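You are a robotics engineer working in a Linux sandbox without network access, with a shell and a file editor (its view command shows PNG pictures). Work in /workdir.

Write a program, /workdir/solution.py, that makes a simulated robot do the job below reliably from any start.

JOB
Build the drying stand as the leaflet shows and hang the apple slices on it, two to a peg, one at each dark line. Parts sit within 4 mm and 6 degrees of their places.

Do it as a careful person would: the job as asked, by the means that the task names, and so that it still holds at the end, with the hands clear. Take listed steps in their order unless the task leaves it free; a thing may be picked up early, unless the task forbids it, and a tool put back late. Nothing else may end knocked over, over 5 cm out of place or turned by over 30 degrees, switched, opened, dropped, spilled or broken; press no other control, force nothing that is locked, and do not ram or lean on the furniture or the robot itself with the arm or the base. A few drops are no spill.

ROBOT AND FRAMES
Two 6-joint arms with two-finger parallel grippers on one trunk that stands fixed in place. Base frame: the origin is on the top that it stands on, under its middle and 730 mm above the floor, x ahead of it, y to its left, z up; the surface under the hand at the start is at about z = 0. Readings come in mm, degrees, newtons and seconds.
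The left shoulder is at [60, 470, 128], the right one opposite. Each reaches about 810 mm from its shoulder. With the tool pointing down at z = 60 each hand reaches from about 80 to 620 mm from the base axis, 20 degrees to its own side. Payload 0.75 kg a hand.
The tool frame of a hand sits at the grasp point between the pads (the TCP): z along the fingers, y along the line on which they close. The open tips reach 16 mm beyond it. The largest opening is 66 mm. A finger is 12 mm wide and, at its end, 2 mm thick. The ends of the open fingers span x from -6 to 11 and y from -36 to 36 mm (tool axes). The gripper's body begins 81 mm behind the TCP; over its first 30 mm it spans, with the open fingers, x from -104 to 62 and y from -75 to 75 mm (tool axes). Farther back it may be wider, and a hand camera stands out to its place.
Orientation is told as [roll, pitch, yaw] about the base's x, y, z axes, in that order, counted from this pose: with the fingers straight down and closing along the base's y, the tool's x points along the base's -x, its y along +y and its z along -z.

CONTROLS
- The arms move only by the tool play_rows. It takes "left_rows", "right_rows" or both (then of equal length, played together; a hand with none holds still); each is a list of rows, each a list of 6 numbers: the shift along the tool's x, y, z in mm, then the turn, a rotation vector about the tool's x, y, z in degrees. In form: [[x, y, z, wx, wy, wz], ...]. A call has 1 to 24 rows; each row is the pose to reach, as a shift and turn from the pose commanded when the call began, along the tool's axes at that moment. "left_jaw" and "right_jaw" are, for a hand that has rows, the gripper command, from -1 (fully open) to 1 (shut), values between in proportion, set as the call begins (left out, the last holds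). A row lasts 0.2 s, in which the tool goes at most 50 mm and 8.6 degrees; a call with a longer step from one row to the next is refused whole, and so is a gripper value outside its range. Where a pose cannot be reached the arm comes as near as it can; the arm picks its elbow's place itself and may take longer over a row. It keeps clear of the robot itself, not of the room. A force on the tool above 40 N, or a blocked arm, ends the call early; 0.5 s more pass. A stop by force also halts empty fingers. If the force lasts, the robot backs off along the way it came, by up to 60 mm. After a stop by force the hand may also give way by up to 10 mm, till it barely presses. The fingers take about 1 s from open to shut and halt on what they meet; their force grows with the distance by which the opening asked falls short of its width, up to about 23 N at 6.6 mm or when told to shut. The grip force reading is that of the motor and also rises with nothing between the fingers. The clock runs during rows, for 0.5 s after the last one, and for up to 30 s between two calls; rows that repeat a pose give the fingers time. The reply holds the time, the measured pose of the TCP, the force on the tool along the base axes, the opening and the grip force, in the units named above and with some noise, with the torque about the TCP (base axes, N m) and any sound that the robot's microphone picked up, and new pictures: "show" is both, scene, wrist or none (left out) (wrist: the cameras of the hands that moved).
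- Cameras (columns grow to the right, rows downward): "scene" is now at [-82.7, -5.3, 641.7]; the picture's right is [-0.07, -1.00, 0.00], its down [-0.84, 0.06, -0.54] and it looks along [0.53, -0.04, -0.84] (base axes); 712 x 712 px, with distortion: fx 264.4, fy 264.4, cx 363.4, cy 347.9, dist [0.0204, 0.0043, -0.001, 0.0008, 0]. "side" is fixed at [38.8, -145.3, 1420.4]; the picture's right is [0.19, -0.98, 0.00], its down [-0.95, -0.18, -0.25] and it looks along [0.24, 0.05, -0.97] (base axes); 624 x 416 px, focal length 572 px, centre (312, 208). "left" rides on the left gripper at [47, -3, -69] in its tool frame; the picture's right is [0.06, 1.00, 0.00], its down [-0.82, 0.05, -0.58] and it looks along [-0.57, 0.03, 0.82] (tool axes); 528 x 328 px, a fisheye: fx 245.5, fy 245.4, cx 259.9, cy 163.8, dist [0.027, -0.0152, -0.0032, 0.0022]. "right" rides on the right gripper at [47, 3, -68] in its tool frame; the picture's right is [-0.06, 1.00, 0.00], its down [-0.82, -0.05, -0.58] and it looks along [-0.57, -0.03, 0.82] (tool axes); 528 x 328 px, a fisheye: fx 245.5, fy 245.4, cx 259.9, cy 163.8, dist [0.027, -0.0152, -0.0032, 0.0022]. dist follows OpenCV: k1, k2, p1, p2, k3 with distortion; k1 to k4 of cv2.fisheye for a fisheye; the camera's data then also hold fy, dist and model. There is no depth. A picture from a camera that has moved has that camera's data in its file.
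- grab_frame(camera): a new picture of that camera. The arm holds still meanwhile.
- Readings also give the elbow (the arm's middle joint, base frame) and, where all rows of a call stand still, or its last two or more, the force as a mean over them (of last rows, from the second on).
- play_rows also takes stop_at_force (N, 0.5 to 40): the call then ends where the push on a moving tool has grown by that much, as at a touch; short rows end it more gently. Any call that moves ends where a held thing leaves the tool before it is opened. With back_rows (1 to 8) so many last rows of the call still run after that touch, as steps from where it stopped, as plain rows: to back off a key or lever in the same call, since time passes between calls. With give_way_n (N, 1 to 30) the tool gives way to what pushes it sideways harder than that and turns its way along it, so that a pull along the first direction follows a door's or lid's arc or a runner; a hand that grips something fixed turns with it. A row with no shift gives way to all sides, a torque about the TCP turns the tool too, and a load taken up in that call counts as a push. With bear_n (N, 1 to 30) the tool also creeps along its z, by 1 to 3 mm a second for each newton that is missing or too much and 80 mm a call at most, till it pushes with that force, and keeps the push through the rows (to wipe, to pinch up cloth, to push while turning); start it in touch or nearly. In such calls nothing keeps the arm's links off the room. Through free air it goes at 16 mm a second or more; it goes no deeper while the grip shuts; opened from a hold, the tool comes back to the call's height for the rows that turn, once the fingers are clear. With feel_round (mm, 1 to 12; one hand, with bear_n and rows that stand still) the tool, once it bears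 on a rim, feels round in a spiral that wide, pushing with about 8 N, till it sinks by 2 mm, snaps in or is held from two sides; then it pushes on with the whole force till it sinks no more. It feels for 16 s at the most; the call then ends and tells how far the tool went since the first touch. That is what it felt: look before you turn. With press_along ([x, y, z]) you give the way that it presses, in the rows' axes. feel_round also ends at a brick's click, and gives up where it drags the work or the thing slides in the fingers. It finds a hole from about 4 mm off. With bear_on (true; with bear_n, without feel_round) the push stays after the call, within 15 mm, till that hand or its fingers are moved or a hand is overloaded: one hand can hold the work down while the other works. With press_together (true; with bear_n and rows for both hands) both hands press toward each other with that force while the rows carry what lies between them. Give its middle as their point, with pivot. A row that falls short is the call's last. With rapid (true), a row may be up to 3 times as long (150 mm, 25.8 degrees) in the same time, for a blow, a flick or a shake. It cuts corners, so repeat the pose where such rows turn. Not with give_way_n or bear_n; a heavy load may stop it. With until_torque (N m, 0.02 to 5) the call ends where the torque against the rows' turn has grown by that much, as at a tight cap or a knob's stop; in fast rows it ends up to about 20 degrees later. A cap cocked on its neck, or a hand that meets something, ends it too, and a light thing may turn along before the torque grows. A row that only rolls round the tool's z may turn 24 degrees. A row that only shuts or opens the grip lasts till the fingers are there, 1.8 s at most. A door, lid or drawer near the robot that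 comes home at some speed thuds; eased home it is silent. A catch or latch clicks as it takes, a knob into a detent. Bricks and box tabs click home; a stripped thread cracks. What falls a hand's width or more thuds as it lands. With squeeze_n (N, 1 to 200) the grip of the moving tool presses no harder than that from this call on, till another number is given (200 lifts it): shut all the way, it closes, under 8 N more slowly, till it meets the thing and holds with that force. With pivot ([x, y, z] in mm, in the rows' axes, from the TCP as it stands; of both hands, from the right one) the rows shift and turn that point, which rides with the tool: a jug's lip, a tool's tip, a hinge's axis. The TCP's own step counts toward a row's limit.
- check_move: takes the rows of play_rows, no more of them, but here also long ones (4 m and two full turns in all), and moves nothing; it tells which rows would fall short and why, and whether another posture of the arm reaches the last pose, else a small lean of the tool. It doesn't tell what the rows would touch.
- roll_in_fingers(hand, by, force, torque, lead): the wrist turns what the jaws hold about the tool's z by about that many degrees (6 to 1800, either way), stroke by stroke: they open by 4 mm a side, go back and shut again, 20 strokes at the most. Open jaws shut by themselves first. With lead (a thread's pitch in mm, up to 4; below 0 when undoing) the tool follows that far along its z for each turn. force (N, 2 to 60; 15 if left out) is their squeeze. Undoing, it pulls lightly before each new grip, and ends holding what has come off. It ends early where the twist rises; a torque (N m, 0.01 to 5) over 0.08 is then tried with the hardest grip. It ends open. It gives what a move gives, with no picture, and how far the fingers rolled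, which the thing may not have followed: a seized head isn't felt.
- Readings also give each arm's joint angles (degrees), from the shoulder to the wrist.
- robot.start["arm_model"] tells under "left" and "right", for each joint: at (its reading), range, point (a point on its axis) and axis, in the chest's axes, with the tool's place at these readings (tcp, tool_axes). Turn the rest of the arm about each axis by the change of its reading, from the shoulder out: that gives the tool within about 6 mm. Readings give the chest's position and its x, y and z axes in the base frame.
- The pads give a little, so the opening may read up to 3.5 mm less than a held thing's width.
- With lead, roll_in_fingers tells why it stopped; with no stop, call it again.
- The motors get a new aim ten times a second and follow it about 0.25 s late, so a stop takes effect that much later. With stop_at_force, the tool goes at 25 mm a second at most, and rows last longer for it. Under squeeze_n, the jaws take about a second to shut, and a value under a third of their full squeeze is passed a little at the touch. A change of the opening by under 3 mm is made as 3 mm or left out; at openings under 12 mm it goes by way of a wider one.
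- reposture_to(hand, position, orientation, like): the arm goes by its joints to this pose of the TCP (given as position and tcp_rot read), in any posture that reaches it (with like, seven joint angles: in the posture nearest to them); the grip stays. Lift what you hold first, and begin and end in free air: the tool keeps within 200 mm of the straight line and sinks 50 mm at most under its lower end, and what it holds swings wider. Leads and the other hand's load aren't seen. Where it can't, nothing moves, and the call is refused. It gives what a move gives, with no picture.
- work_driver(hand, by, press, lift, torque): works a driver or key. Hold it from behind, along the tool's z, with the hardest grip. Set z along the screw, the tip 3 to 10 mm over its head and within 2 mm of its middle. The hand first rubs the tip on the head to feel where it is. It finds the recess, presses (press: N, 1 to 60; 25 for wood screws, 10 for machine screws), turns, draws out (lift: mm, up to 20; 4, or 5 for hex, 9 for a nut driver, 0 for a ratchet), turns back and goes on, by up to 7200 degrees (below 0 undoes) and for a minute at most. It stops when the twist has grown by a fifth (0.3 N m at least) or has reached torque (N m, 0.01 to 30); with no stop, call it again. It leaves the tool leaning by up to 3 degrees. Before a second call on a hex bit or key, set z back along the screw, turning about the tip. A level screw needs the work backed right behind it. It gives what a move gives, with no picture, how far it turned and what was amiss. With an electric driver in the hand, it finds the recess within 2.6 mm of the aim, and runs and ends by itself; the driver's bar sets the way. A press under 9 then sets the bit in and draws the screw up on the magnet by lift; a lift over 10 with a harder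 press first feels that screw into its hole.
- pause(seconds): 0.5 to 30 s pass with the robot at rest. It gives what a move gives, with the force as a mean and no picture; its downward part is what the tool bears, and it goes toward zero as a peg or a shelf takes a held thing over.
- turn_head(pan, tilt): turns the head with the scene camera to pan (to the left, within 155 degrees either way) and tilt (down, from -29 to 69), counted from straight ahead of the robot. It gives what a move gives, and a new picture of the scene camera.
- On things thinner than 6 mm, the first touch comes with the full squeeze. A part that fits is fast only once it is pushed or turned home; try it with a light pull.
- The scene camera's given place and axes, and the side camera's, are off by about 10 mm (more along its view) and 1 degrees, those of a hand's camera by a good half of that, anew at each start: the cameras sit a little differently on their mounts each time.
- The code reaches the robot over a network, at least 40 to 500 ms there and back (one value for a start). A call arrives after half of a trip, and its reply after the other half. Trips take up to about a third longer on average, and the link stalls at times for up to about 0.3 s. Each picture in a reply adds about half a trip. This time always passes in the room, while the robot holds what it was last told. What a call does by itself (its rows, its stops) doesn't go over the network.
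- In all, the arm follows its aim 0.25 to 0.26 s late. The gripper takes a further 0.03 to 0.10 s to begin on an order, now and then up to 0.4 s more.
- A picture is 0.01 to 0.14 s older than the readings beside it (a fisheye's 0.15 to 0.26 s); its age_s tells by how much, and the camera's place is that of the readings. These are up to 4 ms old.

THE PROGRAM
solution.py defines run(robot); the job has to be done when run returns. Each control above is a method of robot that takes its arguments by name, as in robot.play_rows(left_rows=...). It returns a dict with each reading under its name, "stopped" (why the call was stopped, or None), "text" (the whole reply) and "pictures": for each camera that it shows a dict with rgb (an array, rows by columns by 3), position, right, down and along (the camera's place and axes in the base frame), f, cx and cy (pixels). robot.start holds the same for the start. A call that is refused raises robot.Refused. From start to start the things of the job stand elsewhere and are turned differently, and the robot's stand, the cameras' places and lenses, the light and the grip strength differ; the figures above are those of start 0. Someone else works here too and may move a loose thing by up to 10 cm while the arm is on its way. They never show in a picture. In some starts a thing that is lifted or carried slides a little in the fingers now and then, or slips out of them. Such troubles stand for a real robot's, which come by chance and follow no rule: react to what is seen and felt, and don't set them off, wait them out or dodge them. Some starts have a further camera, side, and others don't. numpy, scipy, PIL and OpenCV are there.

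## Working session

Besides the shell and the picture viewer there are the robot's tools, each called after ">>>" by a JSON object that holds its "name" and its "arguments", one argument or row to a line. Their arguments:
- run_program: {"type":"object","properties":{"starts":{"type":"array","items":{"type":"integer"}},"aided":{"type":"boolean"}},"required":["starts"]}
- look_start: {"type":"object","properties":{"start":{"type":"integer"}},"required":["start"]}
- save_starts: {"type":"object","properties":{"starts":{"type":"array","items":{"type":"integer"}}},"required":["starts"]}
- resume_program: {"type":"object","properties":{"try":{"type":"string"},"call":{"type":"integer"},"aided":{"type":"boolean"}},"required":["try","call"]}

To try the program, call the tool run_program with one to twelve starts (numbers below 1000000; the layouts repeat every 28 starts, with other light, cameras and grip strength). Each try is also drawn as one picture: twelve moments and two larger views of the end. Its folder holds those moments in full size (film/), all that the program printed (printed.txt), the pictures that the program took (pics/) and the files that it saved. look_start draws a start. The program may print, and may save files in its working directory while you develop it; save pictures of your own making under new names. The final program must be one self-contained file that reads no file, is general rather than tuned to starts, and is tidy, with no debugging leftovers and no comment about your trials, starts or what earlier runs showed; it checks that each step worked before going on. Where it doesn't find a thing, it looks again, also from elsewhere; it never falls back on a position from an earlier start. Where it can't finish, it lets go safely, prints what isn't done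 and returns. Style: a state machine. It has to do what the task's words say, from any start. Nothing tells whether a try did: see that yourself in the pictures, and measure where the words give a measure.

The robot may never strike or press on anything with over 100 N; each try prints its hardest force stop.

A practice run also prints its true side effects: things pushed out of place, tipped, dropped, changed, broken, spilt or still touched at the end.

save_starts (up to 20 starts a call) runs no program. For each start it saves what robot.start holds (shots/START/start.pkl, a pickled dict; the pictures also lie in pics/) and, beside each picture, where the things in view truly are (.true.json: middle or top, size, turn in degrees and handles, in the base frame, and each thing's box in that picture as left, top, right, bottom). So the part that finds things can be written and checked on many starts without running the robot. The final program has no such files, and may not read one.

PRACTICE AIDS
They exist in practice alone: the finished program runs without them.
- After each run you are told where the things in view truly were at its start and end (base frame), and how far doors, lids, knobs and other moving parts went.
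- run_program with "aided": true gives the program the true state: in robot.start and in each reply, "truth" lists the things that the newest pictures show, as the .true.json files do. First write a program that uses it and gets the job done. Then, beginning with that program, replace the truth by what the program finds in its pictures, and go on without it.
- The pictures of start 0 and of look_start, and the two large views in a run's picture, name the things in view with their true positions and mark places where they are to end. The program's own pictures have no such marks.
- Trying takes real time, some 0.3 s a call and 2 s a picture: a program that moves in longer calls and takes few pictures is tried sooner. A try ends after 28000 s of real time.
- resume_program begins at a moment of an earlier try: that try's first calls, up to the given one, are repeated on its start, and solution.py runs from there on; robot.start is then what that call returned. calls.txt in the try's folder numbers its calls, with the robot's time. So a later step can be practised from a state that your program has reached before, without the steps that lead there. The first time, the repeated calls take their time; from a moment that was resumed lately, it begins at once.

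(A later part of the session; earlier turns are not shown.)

```bash
cd /workdir && cat src/c_vision.py src/d_world.py
```

```text
from b_shapes import *

# ---------------------------------------------------------------- pictures and edges

def tint(rgb):
    logs = np.log(rgb + 5)
    return np.stack([logs[..., 0] - logs[..., 1], logs[..., 2] - logs[..., 1],
                     0.4 * np.log((rgb.mean(-1) + 5) / 88)], -1)


def sample(image, pixels):
    """The image's values at these pixels, interpolated."""
    flat = pixels.astype(np.float32).reshape(len(pixels), -1, 2)
    values = cv2.remap(image, flat, None, cv2.INTER_LINEAR, borderMode=cv2.BORDER_REPLICATE)
    return values.reshape(pixels.shape[:-1] + image.shape[2:])


class Picture:
    """A picture with its lens, and a mask of what the robot hides in it."""

    def __init__(self, data):
        self.rgb = np.asarray(data["rgb"], np.float32)
        self.focal = np.array([data["f"], data.get("fy", data["f"])])
        self.centre = np.array([data["cx"], data["cy"]])
        self.lens = np.array(data.get("dist", np.zeros(5)), float)
        self.fisheye = data.get("model") == "fisheye"
        left, _, right = np.linalg.svd(np.c_[data["right"], data["down"], data["along"]])
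        self.pose = frame(left @ right, data["position"])
        self.hidden = np.zeros(self.rgb.shape[:2], np.uint8)
        self.blurred = {}

    def tints(self, blur):
        if blur not in self.blurred:
            self.blurred[blur] = tint(cv2.GaussianBlur(self.rgb, (0, 0), blur)).astype(np.float32)
        return self.blurred[blur]

    def pixels(self, points):
        """Where points of the camera's frame show."""
        k = self.lens
        if self.fisheye:
            radius = np.linalg.norm(points[..., :2], axis=-1, keepdims=True) + 1e-9
            angle = np.arctan2(radius, points[..., 2:])
            flat = points[..., :2] / radius * angle * np.polyval([*k[3::-1], 1], np.minimum(angle, 1.3) ** 2)
        else:
            flat = points[..., :2] / np.maximum(points[..., 2:], 1e-3)
            square = np.minimum((flat ** 2).sum(-1, keepdims=True), 5)
            flat = (flat * (np.polyval([k[4], k[1], k[0], 1], square) + 2 * (flat @ k[[3, 2]])[..., None])
                    + square * k[[3, 2]])
        return flat * self.focal + self.centre

    def rays(self, pixels):
        flat = (pixels - self.centre) / self.focal
        for _ in range(5):
            size = np.linalg.norm(flat, axis=-1, keepdims=True) + 1e-9
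            rays = np.concatenate([flat, size / np.tan(size) if self.fisheye else np.ones_like(size)], -1)
            flat = flat + (pixels - self.pixels(rays)) / self.focal
        return unit(rays)

    def shows(self, points):
        """Which points of the camera's frame lie in the picture, clear of the mask."""
        pixels = self.pixels(points)
        clipped = np.clip(pixels, 4, np.array(self.hidden.shape[::-1]) - 5)
        inside = (points[..., Z] > 8) & (clipped == pixels).all(-1)
        if self.fisheye:
            inside &= np.linalg.norm(pixels - self.centre, axis=-1) < self.hidden.shape[1] / 2 - 12
        return inside & (self.hidden[clipped[..., 1].astype(int), clipped[..., 0].astype(int)] == 0)

    def hide_fingers(self, view, opening):
        mask = np.zeros_like(self.hidden)
        height, width = mask.shape
        for side, corners in itertools.product((-1, 1), FINGER_HIDES):
            corners = on_finger(corners, side, opening)
            rim = np.concatenate([np.linspace(a, b, 8) for a, b in zip(corners[:-1], corners[1:])])
            rim = self.pixels(carry(view, rim))
            rim = np.r_[rim, [(width / 2 + side * width, 2 * height), (rim[0, 0], 2 * height)]]
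            cv2.fillPoly(mask, [rim.astype(np.int32)], 1)
        self.hidden |= cv2.dilate(mask, np.ones((7, 7), np.uint8))


def cast(bodies, rays, shrink=0):
    """For rays of the camera: the depth and the number of the first body met (-1 for none)."""
    depth, first = np.full(len(rays), np.inf), np.full(len(rays), -1)
    for number, (shape, view) in enumerate(bodies):
        middle = carry(view, [shape.middle])[0]
        near = np.nonzero(middle @ middle - np.maximum(rays @ middle, 0) ** 2 < shape.size ** 2)[0]
        if len(near):
            reach = shape.cast(inverse(view)[:3, 3], rays[near] @ view[:3, :3], shrink)
            closer = reach < depth[near]
            depth[near[closer]], first[near[closer]] = reach[closer], number
    return depth, first


class Edges:
    """The edge points that a picture should show of the first bodies of a list.

    Each has a normal that points out of its colour, the step in tint expected across it,
    and its motion in the picture for a twist of its body.
    """

    def __init__(self, picture, bodies, count):
        self.picture = picture
        parts = [self.project(number, *bodies[number]) for number in range(count)]
        self.body, self.piece, colour, points, self.pixels, self.normal, marked, self.motion = [
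            np.concatenate(column) for column in zip(*parts)]
        self.range = np.linalg.norm(points, axis=1)
        clear = cast(bodies, unit(points), 0.25)[0] > self.range - 0.3
        inner, outer = [cast(bodies, picture.rays(self.pixels + side * self.normal))[1] for side in (-1.5, 1.5)]
        flip = ~marked & (inner != self.body)
        self.normal[flip] *= -1
        clear &= ~flip | (outer == self.body)
        beyond = np.where(marked, self.body, np.where(flip, inner, outer))
        self.step = TINTS[colour] - TINTS[np.array([shape.colour for shape, _ in bodies] + [TABLE])[beyond]]
        for name in ("body", "piece", "pixels", "normal", "motion", "range", "step"):
            setattr(self, name, getattr(self, name)[clear])
        self.contrast = np.linalg.norm(self.step, axis=1)
        self.across = np.einsum("ni,nij->nj", self.normal, self.motion)

    def project(self, number, shape, view):
        points, along, valid = shape.outline(inverse(view)[:3, 3])
        seen, rotation = carry(view, points), view[:3, :3]
        pixels = self.picture.pixels(seen)
        tangent = self.picture.pixels(seen + along @ rotation.T * 0.1) - pixels
        stride = np.maximum(1, np.round(0.25 / (np.linalg.norm(tangent, axis=1) + 1e-6))).astype(int)
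        keep = valid & self.picture.shows(seen) & (np.arange(len(points)) % stride == 0)
        points, seen, pixels, inward = points[keep], seen[keep], pixels[keep], shape.inward[keep]
        slide = np.stack([self.picture.pixels(seen + 0.01 * axis) - pixels for axis in rotation.T], 2) / 0.01
        normal = unit(tangent[keep]) @ np.array([[0, 1.0], [-1, 0]])
        normal[np.einsum("ni,nij,nj->n", normal, slide, inward) > 0] *= -1
        return (np.full(len(points), number), shape.piece[keep] + 1000 * number, shape.colours[keep], seen, pixels,
                normal, inward.any(1), np.concatenate([slide, np.cross(points[:, None], slide)], 2))

    def agreement(self, step):
        """From 0 to 1: how well steps in tint (points, tries, 3) fit the expected ones."""
        signed = np.einsum("nmc,nc->nm", step, self.step) / (0.45 * self.contrast ** 2 + 1e-6)[:, None]
        plain = np.exp(-(step[..., :2] ** 2).sum(-1) / 0.09)
        return np.where(self.contrast[:, None] > 0.1, np.clip(signed, 0, 1), plain)

    def measure(self, reach):
        """The offset along each normal to the best edge within reach, and that edge's strength."""
        steps = np.arange(-reach - 2.5, reach + 2.6, 0.5)
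        tangent = self.normal @ np.array([[0, -1.0], [1, 0]])
        grid = (self.pixels[:, None, None] + steps[:, None, None] * self.normal[:, None, None]
                + np.array([-1.5, -0.5, 0.5, 1.5])[:, None] * tangent[:, None, None])
        profile = sample(self.picture.rgb, grid).mean(2)
        slope = np.linalg.norm(profile[:, 6:-2] - profile[:, 2:-6], axis=2)
        tints = tint(profile)
        strength = (slope * self.agreement(tints[:, :-8] - tints[:, 8:]))[:, 1:-1]
        before, at, after, steps = slope[:, :-2], slope[:, 1:-1], slope[:, 2:], steps[5:-5]
        strength = strength * ((at >= before) & (at > after))
        best = (np.sqrt(strength) * np.exp(-(steps / reach) ** 2)).argmax(1)
        before, at, after, strength = [a[np.arange(len(best)), best] for a in (before, at, after, strength)]
        return steps[best] + np.clip((before - after) / np.minimum(before + after - 2 * at, -1e-6) / 4, -0.3, 0.3), strength

    def crowded(self):
        """Which points have a parallel edge close by that could be taken for them."""
        a, b = cKDTree(self.pixels).query_pairs(5.5, output_type="ndarray").T
        facing = (self.normal[a] * self.normal[b]).sum(1)
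        apart = abs(((self.pixels[a] - self.pixels[b]) * self.normal[a]).sum(1))
        close = (abs(facing) > 0.9) & (apart > 0.8) & (apart < 3.5)
        crowded = np.zeros(len(self.pixels), bool)
        for one, other in ((a, b), (b, a)):
            alike = (self.step[one] * self.step[other]).sum(1) * facing > 0.3 * self.contrast[one] ** 2
            crowded[one[close & (alike | (self.contrast[one] < 0.1))]] = True
        return crowded

    def search(self, root):
        """Random search, from coarse to fine, for the bodies' twists; root @ root.T is their covariance."""
        pick = np.nonzero(self.contrast > 0.1)[0]
        pick = pick[::max(1, len(pick) // 200)]
        if len(pick) < 8:
            return np.zeros(len(root))
        motion = self.motion[pick] @ root.reshape(-1, 6, len(root))[self.body[pick]]
        sizes, ways = np.linalg.eigh(np.einsum("nia,nib->ab", motion, motion) / len(pick))
        sizes, ways = np.sqrt(np.maximum(sizes[-7:], 1e-9)), ways[:, -7:]
        motion, normal = motion @ ways, self.normal[pick, None]
        expected = self.step[pick] / (0.6 * self.contrast[pick, None] ** 2)
        tries = np.r_[[0 * sizes], RANDOM.normal(0, 1.2, (1500, len(sizes)))]
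        for scale in (8, 4, 4, 2, 2, 1, 1):
            if scale > sizes[-1]:
                continue
            tints = self.picture.tints(0.4 + 0.5 * scale)
            pixels = self.pixels[pick, None] + np.swapaxes(motion @ tries.T, 1, 2)
            step = sample(tints, pixels - (scale + 0.5) * normal) - sample(tints, pixels + (scale + 0.5) * normal)
            score = np.clip(np.einsum("nmc,nc->nm", step, expected), -0.3, 1).mean(0) - 0.004 * (tries ** 2).sum(1)
            best = tries[np.argsort(-score)[:20]]
            jitter = RANDOM.normal(size=(500, len(sizes))) * np.minimum(0.5, 0.45 * scale / sizes)
            tries = np.r_[best, np.repeat(best, 25, 0) + jitter]
        return root @ ways @ tries[0]

    def information(self, offset, weight, count):
        """The normal equations for the bodies' twists. Each model edge may be off as a whole by a little."""
        rows = np.zeros((len(offset), count, 6))
        rows[np.arange(len(offset)), self.body] = self.across
        rows = np.c_[rows.reshape(len(offset), -1), offset]
        member = np.unique(self.piece)[:, None] == self.piece
        bias = 0.2 ** 2 + (0.12 * self.picture.focal[0] * member.sum(1) / (member @ self.range)) ** 2
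        sums = member @ (rows * weight[:, None])
        normal = rows.T * weight @ rows - sums.T / (1 / bias + member @ weight) @ sums
        return normal[:-1, :-1], normal[:-1, -1]
from c_vision import *

# ---------------------------------------------------------------- what is known of the room

STRAY = spread(0.6, 0.15)
ARM_ERROR = np.r_[np.array([1, 1, 1, 1.3, 1.6, 2]) * DEG, np.full(12, 0.4 * DEG), np.full(6, 0.3),
                  1, 1, 1, np.full(3, 0.3 * DEG), np.sqrt(np.diag(STRAY))]
MODEL_ERROR = spread(0.08, 0.06)
IN_PLACE = 0.55


class World:
    """A Kalman filter over the arms' errors and the poses of cameras and things, each on its parent."""

    def __init__(self):
        self.cov, self.slot = np.zeros((0, 0)), {}
        self.parent, self.seat = {}, {}
        self.head, self.table, self.joints, self.opening = np.eye(4), None, {}, {}
        self.error = {hand: np.zeros(len(ARM_ERROR)) for hand in HANDS}
        for hand in HANDS:
            self.reset(hand, np.diag(ARM_ERROR ** 2))

    def reset(self, name, cov):
        if name not in self.slot:
            self.slot[name] = slice(len(self.cov), len(self.cov) + len(cov))
            self.cov = np.pad(self.cov, (0, len(cov)))
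        slot = self.slot[name]
        self.cov[slot] = self.cov[:, slot] = 0
        self.cov[slot, slot] = cov

    def put(self, name, parent, seat, cov):
        """Takes it that a thing sits so on its parent (None for the table)."""
        self.parent[name], self.seat[name] = parent, seat
        self.reset(name, cov)

    def loosen(self, name, cov):
        end = self.slot[name].stop
        self.cov[end - 6:end, end - 6:end] += cov

    def children(self, name):
        return [child for child in self.things() if self.parent[child] == name]

    def family(self, name):
        return [name] + [member for child in self.children(name) for member in self.family(child)]

    def things(self):
        return [name for name in self.seat if kind_of(name) in SHAPES]

    def read_joints(self, hand, joints):
        """The arm's unmodelled error fades, and a new one grows, as it moves on."""
        if hand in self.joints:
            distance, angle = gap(forward(hand, self.joints[hand]), forward(hand, joints))
            kept, end = np.exp(-(distance + 3.5 * angle) / 150), self.slot[hand].stop
            self.error[hand] = np.r_[self.error[hand][:-6], kept * self.error[hand][-6:]]
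            self.cov[end - 6:end] *= kept
            self.cov[:, end - 6:end] *= kept
            self.loosen(hand, (1 - kept ** 2) * STRAY)
        self.joints[hand] = joints

    @staticmethod
    def error_terms(hand, joints):
        return np.hstack([np.diag(term) for term in (np.ones(6), np.sin(joints), np.cos(joints), sag(hand, joints))])

    def true_tool(self, hand, joints):
        """Where the tool truly is when the joints read so."""
        error, stand = self.error[hand], shift(*SHOULDER[hand])
        tool = forward(hand, joints + self.error_terms(hand, joints) @ error[:-12])
        return stand @ twist(error[-12:-6]) @ inverse(stand) @ tool @ twist(error[-6:])

    def joints_for(self, hand, tool):
        """What the joints must read for the tool to be truly there."""
        joints = solve(hand, tool)
        for _ in range(4):
            step = np.linalg.solve(jacobian(hand, joints) + 1e-9 * np.eye(6),
                                   untwist(inverse(self.true_tool(hand, joints)) @ tool))
            joints = joints + np.clip(step, -0.3, 0.3)
        return joints

    def pose(self, name):
        if name in HANDS:
            return self.true_tool(name, self.joints[name])
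        if name in (None, "head"):
            return self.head if name else np.eye(4)
        return self.pose(self.parent[name]) @ self.seat[name]

    def poses(self, names):
        known = {}

        def pose(name):
            if name not in known:
                known[name] = pose(self.parent[name]) @ self.seat[name] if name in self.seat else self.pose(name)
            return known[name]

        return [pose(name) for name in names]

    def sensitivity(self, name):
        """The twist of a pose, in its own frame, for each error of the filter."""
        if name in self.seat:
            matrix = adjoint(inverse(self.seat[name])) @ self.sensitivity(self.parent[name])
            matrix[:, self.slot[name]] = np.eye(6)
            return matrix
        matrix = np.zeros((6, len(self.cov)))
        if name in HANDS:
            joints = self.joints[name]
            stand = inverse(forward(name, joints)) @ shift(*SHOULDER[name])
            matrix[:, self.slot[name]] = np.c_[jacobian(name, joints) @ self.error_terms(name, joints),
                                               adjoint(stand), np.eye(6)]
        return matrix

    def relative_sensitivity(self, names, base):
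        own, (base_pose, *poses) = self.sensitivity(base), self.poses([base] + names)
        return np.concatenate([self.sensitivity(name) - adjoint(inverse(pose) @ base_pose) @ own
                               for name, pose in zip(names, poses)])

    def doubt(self, name, base, point=(0, 0, 0)):
        """Standard deviations of a thing's point and of its turn (degrees) in its own axes, as seen from base."""
        matrix = adjoint(shift(*np.negative(point))) @ self.relative_sensitivity([name], base)
        return np.sqrt(np.diag(matrix @ self.cov @ matrix.T)) / np.repeat([1, DEG], 3)

    def state(self):
        return dict(self.parent), dict(self.seat), dict(self.error), dict(self.slot), self.cov.copy()

    def restore(self, state):
        *tables, cov = state
        self.parent, self.seat, self.error, self.slot = map(dict, tables)
        self.cov = cov.copy()

    def correct(self, state, change):
        _, seats, errors, _, _ = state
        self.seat = {name: seat @ twist(change[self.slot[name]]) for name, seat in seats.items()}
        self.error = {hand: error + change[self.slot[hand]] for hand, error in errors.items()}

    def has_room(self, kind, pose, others):
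        """Whether a thing could be there without lying within these others or within the table."""
        points = carry(pose, SHAPES[kind].filling(150))
        depths = [SHAPES[kind_of(name)].distance(carry(inverse(at), points)) for name, at in zip(others, self.poses(others))]
        return (np.min([points[:, Z], *depths], 0) < -1.5).mean() < 0.04

    def arm_bodies(self, hand):
        tool = self.pose(hand)
        frames = links(hand, solve(hand, tool))
        return [(gripper_shape(round(self.opening[hand])), tool), (UPPER_ARM_SHAPE, frames[1]), (FOREARM_SHAPE, frames[2])]

    def bodies(self, camera, names):
        """Shapes and poses in the camera's frame: first those named, then all that may hide them."""
        names = names + [name for name in self.things() if name not in names]
        eye, *poses = self.poses([camera] + names)
        bodies = [(open_fingers_shape(self.opening[name]) if name in HANDS else SHAPES[kind_of(name)], pose)
                  for name, pose in zip(names, poses)]
        bodies += [body for hand in self.joints if hand != self.parent[camera] for body in self.arm_bodies(hand)]
        return [(shape, inverse(eye) @ pose) for shape, pose in bodies]

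    def match(self, camera, picture, names, least=IN_PLACE):
        """Fits the things to the picture and learns from those that show where they should.

        Returns, for each thing with enough of its edges in view, the share of them that was found.
        """
        start, count = self.state(), len(names)
        matrix = self.relative_sensitivity(names, camera)
        prior = matrix @ self.cov @ matrix.T + np.kron(np.eye(count), MODEL_ERROR)
        edges = Edges(picture, self.bodies(camera, names), count)
        if len(edges.body) < 8:
            return {}
        firmness = np.linalg.inv(prior)
        gain = self.cov @ matrix.T @ firmness
        change, support, trusted = gain @ edges.search(np.linalg.cholesky(prior)), {}, np.ones(count)
        for reach in (5, 3, 2, 2):
            self.correct(start, change)
            edges = Edges(picture, self.bodies(camera, names), count)
            if len(edges.body) < 8:
                self.restore(start)
                return {}
            offset, strength = edges.measure(reach)
            worth = np.minimum(strength / 25, 1) ** 2 * np.where(edges.crowded(), 0.1, 1) / 0.5 ** 2
            so_far, residual = matrix @ change, offset
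            for _ in range(4):
                weight = worth * trusted[edges.body] / (1 + (residual / (0.3 * reach)) ** 2) ** 1.5
                normal, right = edges.information(offset, weight, count)
                twists = np.linalg.solve(normal + firmness, right + normal @ so_far)
                residual = offset - (edges.across * (twists - so_far).reshape(count, 6)[edges.body]).sum(1)
            change = gain @ twists
            if reach == 2:
                due = np.bincount(edges.body, np.clip(edges.contrast / 0.35, 0.1, 1), count)
                close = abs(residual) < np.maximum(1.2, 0.55 * picture.focal[0] / edges.range)
                found = np.clip(edges.contrast / 0.35, 0.1, 1) * close * (strength > 10)
                share = np.bincount(edges.body, found, count) / np.maximum(due, 1e-6)
                trusted = (share >= least) * trusted
                support = {name: share[i] for i, name in enumerate(names) if due[i] >= 6}
        self.correct(start, change)
        self.cov = self.cov - gain @ (prior - np.linalg.inv(normal + firmness)) @ gain.T
        self.cov = (self.cov + self.cov.T) / 2
        return support

    def choose(self, camera, picture, name, parent, seats, cov):
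        """Tries a thing, with all that it bears, on each of these seats and keeps the best fit."""
        start, best = self.state(), (-1, None, {})
        for seat in seats:
            self.restore(start)
            self.put(name, parent, seat, cov)
            support = self.match(camera, picture, self.family(name), 0.3)
            best = max(best, (sum(support.values()), self.state(), support), key=lambda entry: entry[0])
        self.restore(best[1])
        return best[2]
```

```bash
cd /workdir && cat src/h_grips.py dev/hook.py dev/sm.py dev/exp2.py
```

```text
from g_arms import *

# ---------------------------------------------------------------- places, grips and the choice between them

HANG = CORE_RADIUS - PEG_RADIUS
UP, FRONT = np.array([0, 0, 1.0]), np.array([0, -1.0, 0])
HALF_TURNS = turn(Z, np.array([0, np.pi]))
ROLLS = turn(Y, np.arange(0, 360, 15) * DEG)
SYMMETRIES = {"foot": HALF_TURNS[:1], "mast": HALF_TURNS, "bar": np.r_[HALF_TURNS, HALF_TURNS @ turn(X, np.pi)],
              "peg": ROLLS, "slice": np.r_[ROLLS, ROLLS @ HALF_TURNS[1]]}

# A part goes to its seat on the place named "on"; it meets that part "depth" before, coming from the side "out".
# It first stops "aside" of that line where it would hide its place from the hand's camera.
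Place = collections.namedtuple("Place", "kind on seat out depth aside", defaults=[np.zeros(3)])
PLACES = {"socket": Place("mast", "ground", shift(0, SOCKET_Y, BOARD_TOP), UP, SOCKET_TOP - BOARD_TOP),
          "fork": Place("bar", "socket", shift(z=FORK_FLOOR + 15), UP, MAST_HEIGHT - FORK_FLOOR, 30 * FRONT)}
for hole, hole_x in enumerate(HOLES, 1):
    PLACES[f"hole {hole}"] = Place("peg", "fork", shift(hole_x, -12), FRONT, TENON)
    for row, line in zip(("inner", "outer"), DARK_LINES):
        PLACES[f"{row} line of peg {hole}"] = Place("slice", f"hole {hole}", shift(0, -line, -HANG), FRONT,
                                                    PEG_LENGTH - line + SLICE_HALF)
STAND_OFF = 20
SLANTS = collections.defaultdict(lambda: (0,), slice=(0, -20, 20))


def working_order(foot):
    """The places in the leaflet's order: far pegs first, and slices in turns that keep the bar in balance."""
    first, last = np.linalg.norm(carry(foot, [(HOLES[0], 0, 0), (HOLES[-1], 0, 0)]) - SHOULDER["right"], axis=1)
    holes = (1, 2, 3, 4) if first > last else (4, 3, 2, 1)
    return (["socket", "fork"] + [f"hole {hole}" for hole in holes]
            + [f"{row} line of peg {holes[i]}" for row in ("inner", "outer") for i in (2, 0, 3, 1)])


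def way_in(place, copy, slant, out):
    """A part's pose on its base while it is so far out. A slice is held clear of its peg, and may start slanted."""
    offset = place.out * out + place.aside * (out >= place.depth + STAND_OFF) + UP * HANG * (place.kind == "slice")
    return shift(*offset) @ place.seat @ copy @ turn(X, slant * DEG * np.clip(out / place.depth, 0, 1))


# The tool's pose on a part, the part's width there, the opening to come with, and whether it leaves the joint free.
Grip = collections.namedtuple("Grip", "pose width opening cost fits")


def make_grip(point, side, lean, short, width, opening, cost, fits=True, way=UPRIGHT):
    """From above a part that lies this way, turned by side and leant about the closing line; short of the point."""
    pose = shift(*point) @ inverse(way) @ turn(Z, side * DEG) @ TOOL_DOWN @ turn(Y, lean * DEG) @ shift(z=-short)
    return Grip(pose, width, opening, cost, fits)


def blindness(y, side, lean):
    """The cost of a grip on a peg whose camera doesn't see well beyond the tenon."""
    return 7 if side > 0 or y < -50 else max(TENON + 14 - y - 50 / np.cos(lean * DEG), 0) / 3


GRIPS = {
    "mast": [make_grip((0, 0, 124), 0, lean, 8, 36, 62, cost)
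             for lean, cost in ((-30, 2), (-15, 0.5), (0, 0), (10, 1), (75, 3), (90, 3))]
    + [make_grip((0, 0, height), side, lean, 8, width, 62, 3, lean > 70)
       for height in (70, 95) for side, width in ((0, 36), (90, 24)) for lean in (-90, -60, 45, 60, 75, 90)],
    "bar": [make_grip((x, 0, 2), 0, lean, 8, 24, 52, abs(lean) / 30 + (x < 0) * 2)
            for x in (30, -30) for lean in (-45, -30, -15, 0, 15, 30, 45)]
    + [make_grip((x, 0, 0), 0, lean, 8, 30, 56, 5, False, ON_SIDE) for x in (35, -35) for lean in (-30, 0, 30)],
    "peg": [make_grip((0, y, 0), side, lean, short, 11, 28, blindness(y, side, lean) + abs(lean - 40) / 25 + short / 4, y > -50)
            for y in (-21, -34, -74) for side in (-90, 90) for lean in (-60, -40, -20, 0, 15, 30, 38, 45, 60) for short in (6, 12)],
    "slice": [make_grip((0, 0, 21), 0, lean, short, 8, 24, cost) for lean, short, cost in ((-30, 9, 2), (0, 9, 0), (30, 9, 2), (0, 13, 4))]
    + [make_grip((0, 0, 21.2), 0, lean, 14, 20, 30, 5, False, ON_SIDE) for lean in (-20, 0, 20)]}

Plan = collections.namedtuple("Plan", "cost hand grip copy slant", defaults=[None, 0])
PASSING, LIFT = 8, 45


def rate(space, tools, needs):
    """The cost of each row of tool poses, whose columns need these clearances; infinite where it can't be done."""
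    joints = solve(space.hand, tools)
    room = leeway(joints).min(1)
    costs = np.where(room > 0, (np.maximum(25 - room, 0) / 8) ** 2 + (tools[:, 0, Z, Z] + 1), np.inf)
    for column, need in enumerate(needs):
        alive = np.isfinite(costs)
        spare = space.clearance(joints[alive, column]) - need
        costs[alive] += np.where(spare > 0, (np.maximum(4 - spare, 0) / 3) ** 2, np.inf)
    return costs


def rate_grips(world, hand, name, grips, poses):
    """The costs, by grip and row of poses, of holding a part at each pose of a row.

    The hand backs off from the first pose; the last one need only be within reach.
    """
    costs = np.full((len(grips), len(poses)), np.inf)
    for opening in {grip.opening for grip in grips}:
        chosen = [i for i, grip in enumerate(grips) if grip.opening == opening]
        tools = (poses @ np.array([grips[i].pose for i in chosen])[:, None, None]).reshape(-1, *poses.shape[1:])
        tools = np.concatenate([tools[:, :1] @ shift(z=np.array([-25, -60])), tools], 1)
        space = Space(world, hand, opening, world.family(name), other_arm=False)
        costs[chosen] = rate(space, tools, (1, 3) + (0.5,) * (poses.shape[1] - 1)).reshape(len(chosen), -1)
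    return costs


def rate_takes(world, hand, name, grips):
    """The costs, by grip and symmetric copy, of lifting a part from where it is."""
    lifts = shift(z=np.array([0, LIFT, -3]))
    return rate_grips(world, hand, name, grips, lifts @ (world.pose(name) @ SYMMETRIES[kind_of(name)])[:, None])


def rate_places(world, hand, name, grips, place, base):
    """The costs, by grip, slant and symmetric copy, of bringing a part home."""
    costs = []
    for slant in SLANTS[place.kind]:
        poses = [base @ way_in(place, SYMMETRIES[place.kind], slant, out)
                 for out in (0, place.depth, place.depth + STAND_OFF, -8)]
        costs.append(rate_grips(world, hand, name, grips, np.stack(poses, 1)) + abs(slant) / 8)
    return np.stack(costs, 1) + np.array([0 if grip.fits else np.inf for grip in grips])[:, None, None]


def crowding(kind, giver):
    """The costs, by a taker's grip and its symmetric copy, of its nearness to a giver that holds the part so."""
    distances = []
    for grip in GRIPS[kind]:
        balls = gripper_balls(grip.opening)
        tools = inverse(giver.pose) @ SYMMETRIES[kind] @ grip.pose
        distances.append((gripper_shape(giver.opening).distance(carry(tools, balls[:, :3])) - balls[:, 3]).min(-1))
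    distances = np.array(distances)
    return np.where(distances > 10, (np.maximum(35 - distances, 0) / 10) ** 2, np.inf)


@functools.lru_cache(None)
def pair_costs(kind):
    return np.array([crowding(kind, grip).min(1) for grip in GRIPS[kind]])


def rate_onward(world, name, place, base, passes):
    """The costs, by hand and grip, of getting a part home with so many hand-overs at the most."""
    grips = GRIPS[place.kind]
    own = np.array([grip.cost for grip in grips])
    costs = {hand: rate_places(world, hand, name, grips, place, base).min((1, 2)) + own for hand in HANDS}
    for _ in range(passes):
        costs = {hand: np.minimum(costs[hand], PASSING + own / 2 + (costs[OTHER[hand]] + pair_costs(place.kind)).min(1))
                 for hand in HANDS}
    return costs


def plan_picking(world, name, place, base):
    """The best way to pick a part for a place, where it goes with that hand or by way of the other."""
    grips, plans = GRIPS[place.kind], []
    for hand, onward in rate_onward(world, name, place, base, 2).items():
        costs = rate_takes(world, hand, name, grips) + onward[:, None]
        best, copy = np.unravel_index(costs.argmin(), costs.shape)
        plans.append(Plan(costs.min(), hand, grips[best], SYMMETRIES[place.kind][copy]))
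    return min(plans, key=lambda plan: plan.cost)


def plan_putting(world, hand, name, grip, place, base):
    """The best way on for a part that a hand holds: with that hand, or with another grip of the other."""
    own = rate_places(world, hand, name, [grip], place, base)[0]
    passing = PASSING + rate_onward(world, name, place, base, 1)[OTHER[hand]] + crowding(place.kind, grip).min(1)
    slant, copy = np.unravel_index(own.argmin(), own.shape)
    return min(Plan(own.min(), hand, grip, SYMMETRIES[place.kind][copy], SLANTS[place.kind][slant]),
               Plan(passing.min(), OTHER[hand], GRIPS[place.kind][passing.argmin()]), key=lambda plan: plan.cost)


def plan_retaking(world, name, place, base):
    """The best way to take hold of a part that sits near its seat."""
    grips, plans = GRIPS[place.kind], []
    for hand in HANDS:
        costs = rate_places(world, hand, name, grips, place, base)[:, 0] + [[grip.cost] for grip in grips]
        best, copy = np.unravel_index(costs.argmin(), costs.shape)
        plans.append(Plan(costs.min(), hand, grips[best], SYMMETRIES[place.kind][copy]))
    return min(plans, key=lambda plan: plan.cost)


def plan_laying(world, hand, name, grip, origin):
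    """A pose to leave a held part at: where it came from, or else on a free spot of the table."""
    kind = kind_of(name)
    spots = np.array(list(itertools.product(range(180, 560, 60), range(-480, 500, 80), (10,))), float)
    room = np.min([inside_outline(world.table, spots)] + [SHAPES[kind_of(other)].distance(carry(inverse(world.pose(other)), spots))
                                                          for other in world.things() if other != name], 0)
    spots = spots[np.argsort(-room + np.linalg.norm(spots - world.pose(hand)[:3, 3], axis=1) / 10)[:4]]
    laid = [shift(*spot[:2]) @ turn(Z, yaw * DEG) @ way for spot in spots for yaw in range(0, 360, 45) for way in LYING[kind]]
    for choices in ([origin], laid, shift(z=7) @ laid):
        poses = (np.array(choices)[:, None] @ SYMMETRIES[kind]).reshape(-1, 4, 4)
        costs = rate_grips(world, hand, name, [grip], shift(z=np.array([0, LIFT, -3])) @ poses[:, None])[0]
        if np.isfinite(costs.min()):
            return poses[costs.argmin()]
    return None


ATTITUDES = np.array([turn(Z, way * DEG) @ turn(Y, tilt * DEG) @ turn(Z, (roll - way) * DEG) @ TOOL_DOWN
                      for tilt in (0, 20, 40, 60) for way in range(0, 360, 30 if tilt else 360) for roll in range(0, 360, 30)])
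SIGHT = np.array([-np.sin(20 * DEG), 0, np.cos(20 * DEG)])


def plan_view(world, hand, point, distance, side):
    """A tool pose whose camera sees a point from that far, and as nearly as may be from that side."""
    sights = ATTITUDES[:, :3, :3] @ SIGHT
    tools = frame(position=point - distance * sights) @ ATTITUDES @ shift(*-world.seat[hand + " camera"][:3, 3])
    space = Space(world, hand, world.opening[hand])
    costs = (rate(space, tools[:, None], (TRAVEL_MARGIN + 8,)) + 20 * (1 + sights @ unit(np.array(side, float)))
             + np.linalg.norm((solve(hand, tools) - world.joints[hand]) * JOINT_LEVERS, axis=1) / 300)
    for best in np.argsort(costs)[:40]:
        eye = shift(*(distance * sights[best] - point))
        depth, _ = cast([(shape, eye @ pose) for shape, pose in space.bodies], sights[best][None])
        if np.isfinite(costs[best]) and depth[0] > distance - 50:
            return tools[best]
    return None


def plan_meeting(world, giver, name, held, grip):
    """Where two hands best meet with a part: the giver's tool pose and the taker's symmetric copy of its grip."""
    taker, kind = OTHER[giver], kind_of(name)
    holds = world.seat[name] @ SYMMETRIES[kind] @ grip.pose
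    crowded = crowding(kind, held)[[other is grip for other in GRIPS[kind]]][0]
    spots = shift(*np.array(list(itertools.product((260, 340), (-60, 60), (250, 310)))).T)
    gives = (spots[:, None] @ ATTITUDES).reshape(-1, 4, 4)
    costs = rate(Space(world, giver, world.opening[giver], other_arm=False), gives[:, None], (30,))
    chosen = np.argsort(costs)[:300]
    gives, costs = gives[chosen], costs[chosen, None] + crowded
    takes = (gives[:, None] @ holds)[np.isfinite(costs)]
    costs[np.isfinite(costs)] += rate(Space(world, taker, grip.opening, [name], other_arm=False),
                                      np.stack([takes, takes @ shift(z=-60)], 1), (25, 25))
    best, copy = np.unravel_index(costs.argmin(), costs.shape)
    return (gives[best], SYMMETRIES[kind][copy]) if np.isfinite(costs[best, copy]) else None
"""development wrapper: checkpoints, look dumps, terse log"""
import sys,os,glob,pickle,time,traceback
sys.path[:0]=['/workdir/src','/workdir/dev','/workdir']
import numpy as np, i_job as J
from dv import overlay,show
import cv2
class Rec:
    def __init__(s,r): s.r=r;s.start=r.start;s.Refused=r.Refused;s.n=0;s.log=[];s.clock=r.start['clock'];s.truth=None
    def __getattr__(s,name):
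        f=getattr(s.r,name)
        def g(**k):
            r=f(**k);s.n+=1;s.clock=r.get('clock',s.clock)
            if r.get('truth'): s.truth=r['truth']
            s.log.append((s.n,name,k,{a:b for a,b in r.items() if a not in('pictures','arm_model')}));return r
        return g
F=None
def P(*a): print(*a,file=F);F.flush()
def run(robot,stop=None,dump=True,tweak=None):
    global F
    F=open('log.txt','w');rec=Rec(robot);job=None;os.makedirs('ck',exist_ok=True);os.makedirs('lk',exist_ok=True)
    if robot.start['clock']>0.05:
        for f in sorted(glob.glob('/workdir/runs/*/ck/*.pkl'),key=os.path.getmtime,reverse=True):
            if abs(float(f.split('_')[-1][:-4])-robot.start['clock'])<0.06:
                rec.n,job=pickle.load(open(f,'rb'))
                if np.allclose(job.body.reply['right_position'],robot.start.get('right_position',job.body.reply['right_position']),atol=1): break
                job=None
        if job is None: print('no checkpoint',robot.start['clock']);return
        job.body.robot=rec;P('resumed',f)
    else: job=J.Job(rec)
    m0=J.World.match;cnt=[0]
    def match(W,cam,pic,names,*a,**k):
        before=pickle.dumps(W) if dump else None;t=time.time()
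        sup=m0(W,cam,pic,names,*a,**k);cnt[0]+=1
        P('   m%d c%d %s'%(cnt[0],rec.n,cam[0]),' '.join('%s:%.2f'%(n.replace('slice','s').replace('peg','p'),v) for n,v in sup.items()))
        if dump and (not a or dump>1):
            if not hasattr(pic,'file'):
                pic.file=os.path.abspath('lk/p%03d.pkl'%cnt[0]);d=dict(pic.__dict__,blurred={},rgb=pic.rgb.astype(np.uint8));pickle.dump(d,open(pic.file,'wb'))
            pickle.dump((before,cam,pic.file,names,{k:v for k,v in zip('p s e'.split(),W.state()[:3])},rec.truth),open('lk/m%03d.pkl'%cnt[0],'wb'))
        return sup
    J.World.match=match;J.print=P
    l0=J.Drive.learn
    def learn(d,b,a,mv):
        e=J.untwist(J.inverse(J.forward(d.hand,d.aim))@J.forward(d.hand,a))
        P('      c%d %s moved %.1f miss %.2f mm %.2f deg'%(rec.n,d.hand[0],J.gap(J.forward(d.hand,b),J.forward(d.hand,a))[0],np.linalg.norm(e[:3]),np.linalg.norm(e[3:])/J.DEG),((a-d.aim)/J.DEG).round(2),d.way.astype(int));l0(d,b,a,mv)
    J.Drive.learn=learn
    def offset(j): return J.untwist(J.inverse(j.world.pose(j.base)@j.place.seat)@j.world.pose(j.part)@J.inverse(j.plan.copy)@J.shift(*J.TIPS[j.place.kind]))/np.repeat([1,J.DEG],3)-np.r_[J.TIPS[j.place.kind],0,0,0]
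    g0=J.Job.gauge
    def gauge(j):
        r=g0(j);P('    ',offset(j).round(1),j.body.reply[j.hand+'_wrist_force']);return r
    J.Job.gauge=gauge
    l1=J.Job.locate
    def locate(j,h):
        r=l1(j,h);P('seated' if r>=J.IN_PLACE else 'unseen',(J.untwist(J.inverse(j.place.seat)@j.world.seat[j.part])/np.repeat([1,J.DEG],3)).round(1));return r
    J.Job.locate=locate
    if tweak: tweak(job)
    t0=time.time()
    try:
        while job.state!=J.State.DONE:
            job.body.robot=None;job.picture=None;job.body.reply={k:v for k,v in job.body.reply.items() if k!='pictures' or job.state==J.State.PREPARE}
            pickle.dump((rec.n,job),open('ck/%04d_%s_%.1f.pkl'%(rec.n,job.state.name,rec.clock),'wb'));job.body.robot=rec
            P('== c%d t%.0f real%.0f %s %s %s %s'%(rec.n,rec.clock,time.time()-t0,job.state.name,job.part,job.goal,job.hand))
            if stop and stop(job): break
            if job.state==J.State.PUSH: P('push',offset(job).round(1))
            job.step()
    except Exception: P(traceback.format_exc());print(traceback.format_exc()[-400:])
    pickle.dump(rec.log,open('calls.pkl','wb'))
    print('end',job.state.name,len(job.filled)-1,'calls',rec.n,'real %.0f'%(time.time()-t0))
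"""terse summary of a run's log"""
import sys,glob,re
for d in sorted(sum((glob.glob(f'/workdir/runs/{a}*') for a in sys.argv[1:]),[])):
    print('#',d.split('/')[-1]);line='';lastm=''
    for l in open(d+'/log.txt'):
        l=l.rstrip()
        if l.startswith('=='):
            w=l.split();st=w[4]
            if st in('PICK','ADJUST'): print(line);line=f'{w[1]} '+'ADJUST '*(st=='ADJUST')+''.join(x[0] if not x.isdigit() else x for x in w[6:-1] if x not in('line','of','peg'))+' '
            elif st=='DECIDE': line+=w[-1][0].upper()
            elif st in('HAND_OVER','LINE_UP','PUSH','RECOVER','SEEK','CHECK','WITHDRAW','PUT_DOWN','INSPECT','GIVE_UP'): line+={'HAND_OVER':'>','LINE_UP':' l','PUSH':'p'}.get(st,' '+st)
        elif re.match(r' +m\d+ ',l): lastm=l.strip()
        elif re.match(r' +c\d+ |push',l): pass
        elif l.startswith('     ['):
            v=[float(x) for x in l[l.index('[')+1:l.index(']')].split()];line+='%.0f,'%(v[2] if re.match(r'c\d+ (ADJUST )?[sf] ',line) else -v[1])
        elif l.startswith('seated'): line+=' '+re.sub(r' +',' ',l[7:])
        elif l.startswith('unseen'): line+=' unseen<'+lastm[:60]+'>'
        else: line+='\n   !! '+l[:150]+(' <'+lastm[:110]+'>' if 'should be' in l else '')+'\n   '
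    print(line)
import hook,numpy as np,i_job as J
from i_job import *
def offset(j): return untwist(inverse(j.world.pose(j.base)@j.place.seat)@j.world.pose(j.part)@inverse(j.plan.copy)@shift(0,22,0))[:3]
def trials(job):
    P=hook.P;body=job.body;hand=job.hand;pl=job.place;aim0=job.aim
    for e in (0,0,-1.5,1.5,-3,3,0,-1.5,1.5):
        def aim(out):
            B=job.world.pose(job.base);return B@shift(e)@inverse(B)@aim0(out)
        job.aim=aim
        job.line_up();txt=[offset(job).round(1)]
        T=[aim(pl.depth+o) for o in (1.5,0,-1.5,-3,-4.5,-6)]
        for t in T:
            body.slide(hand,t,4,False);txt.append(offset(job).round(1))
        job.gauge()
        P('trial',e,*txt,'SEEN',offset(job).round(1))
        body.slide(hand,job.aim(pl.depth+14),8,False);job.gauge()
    del job.aim
def stop(job):
    if job.state==State.LINE_UP and job.place.kind=='peg': trials(job);return True
```

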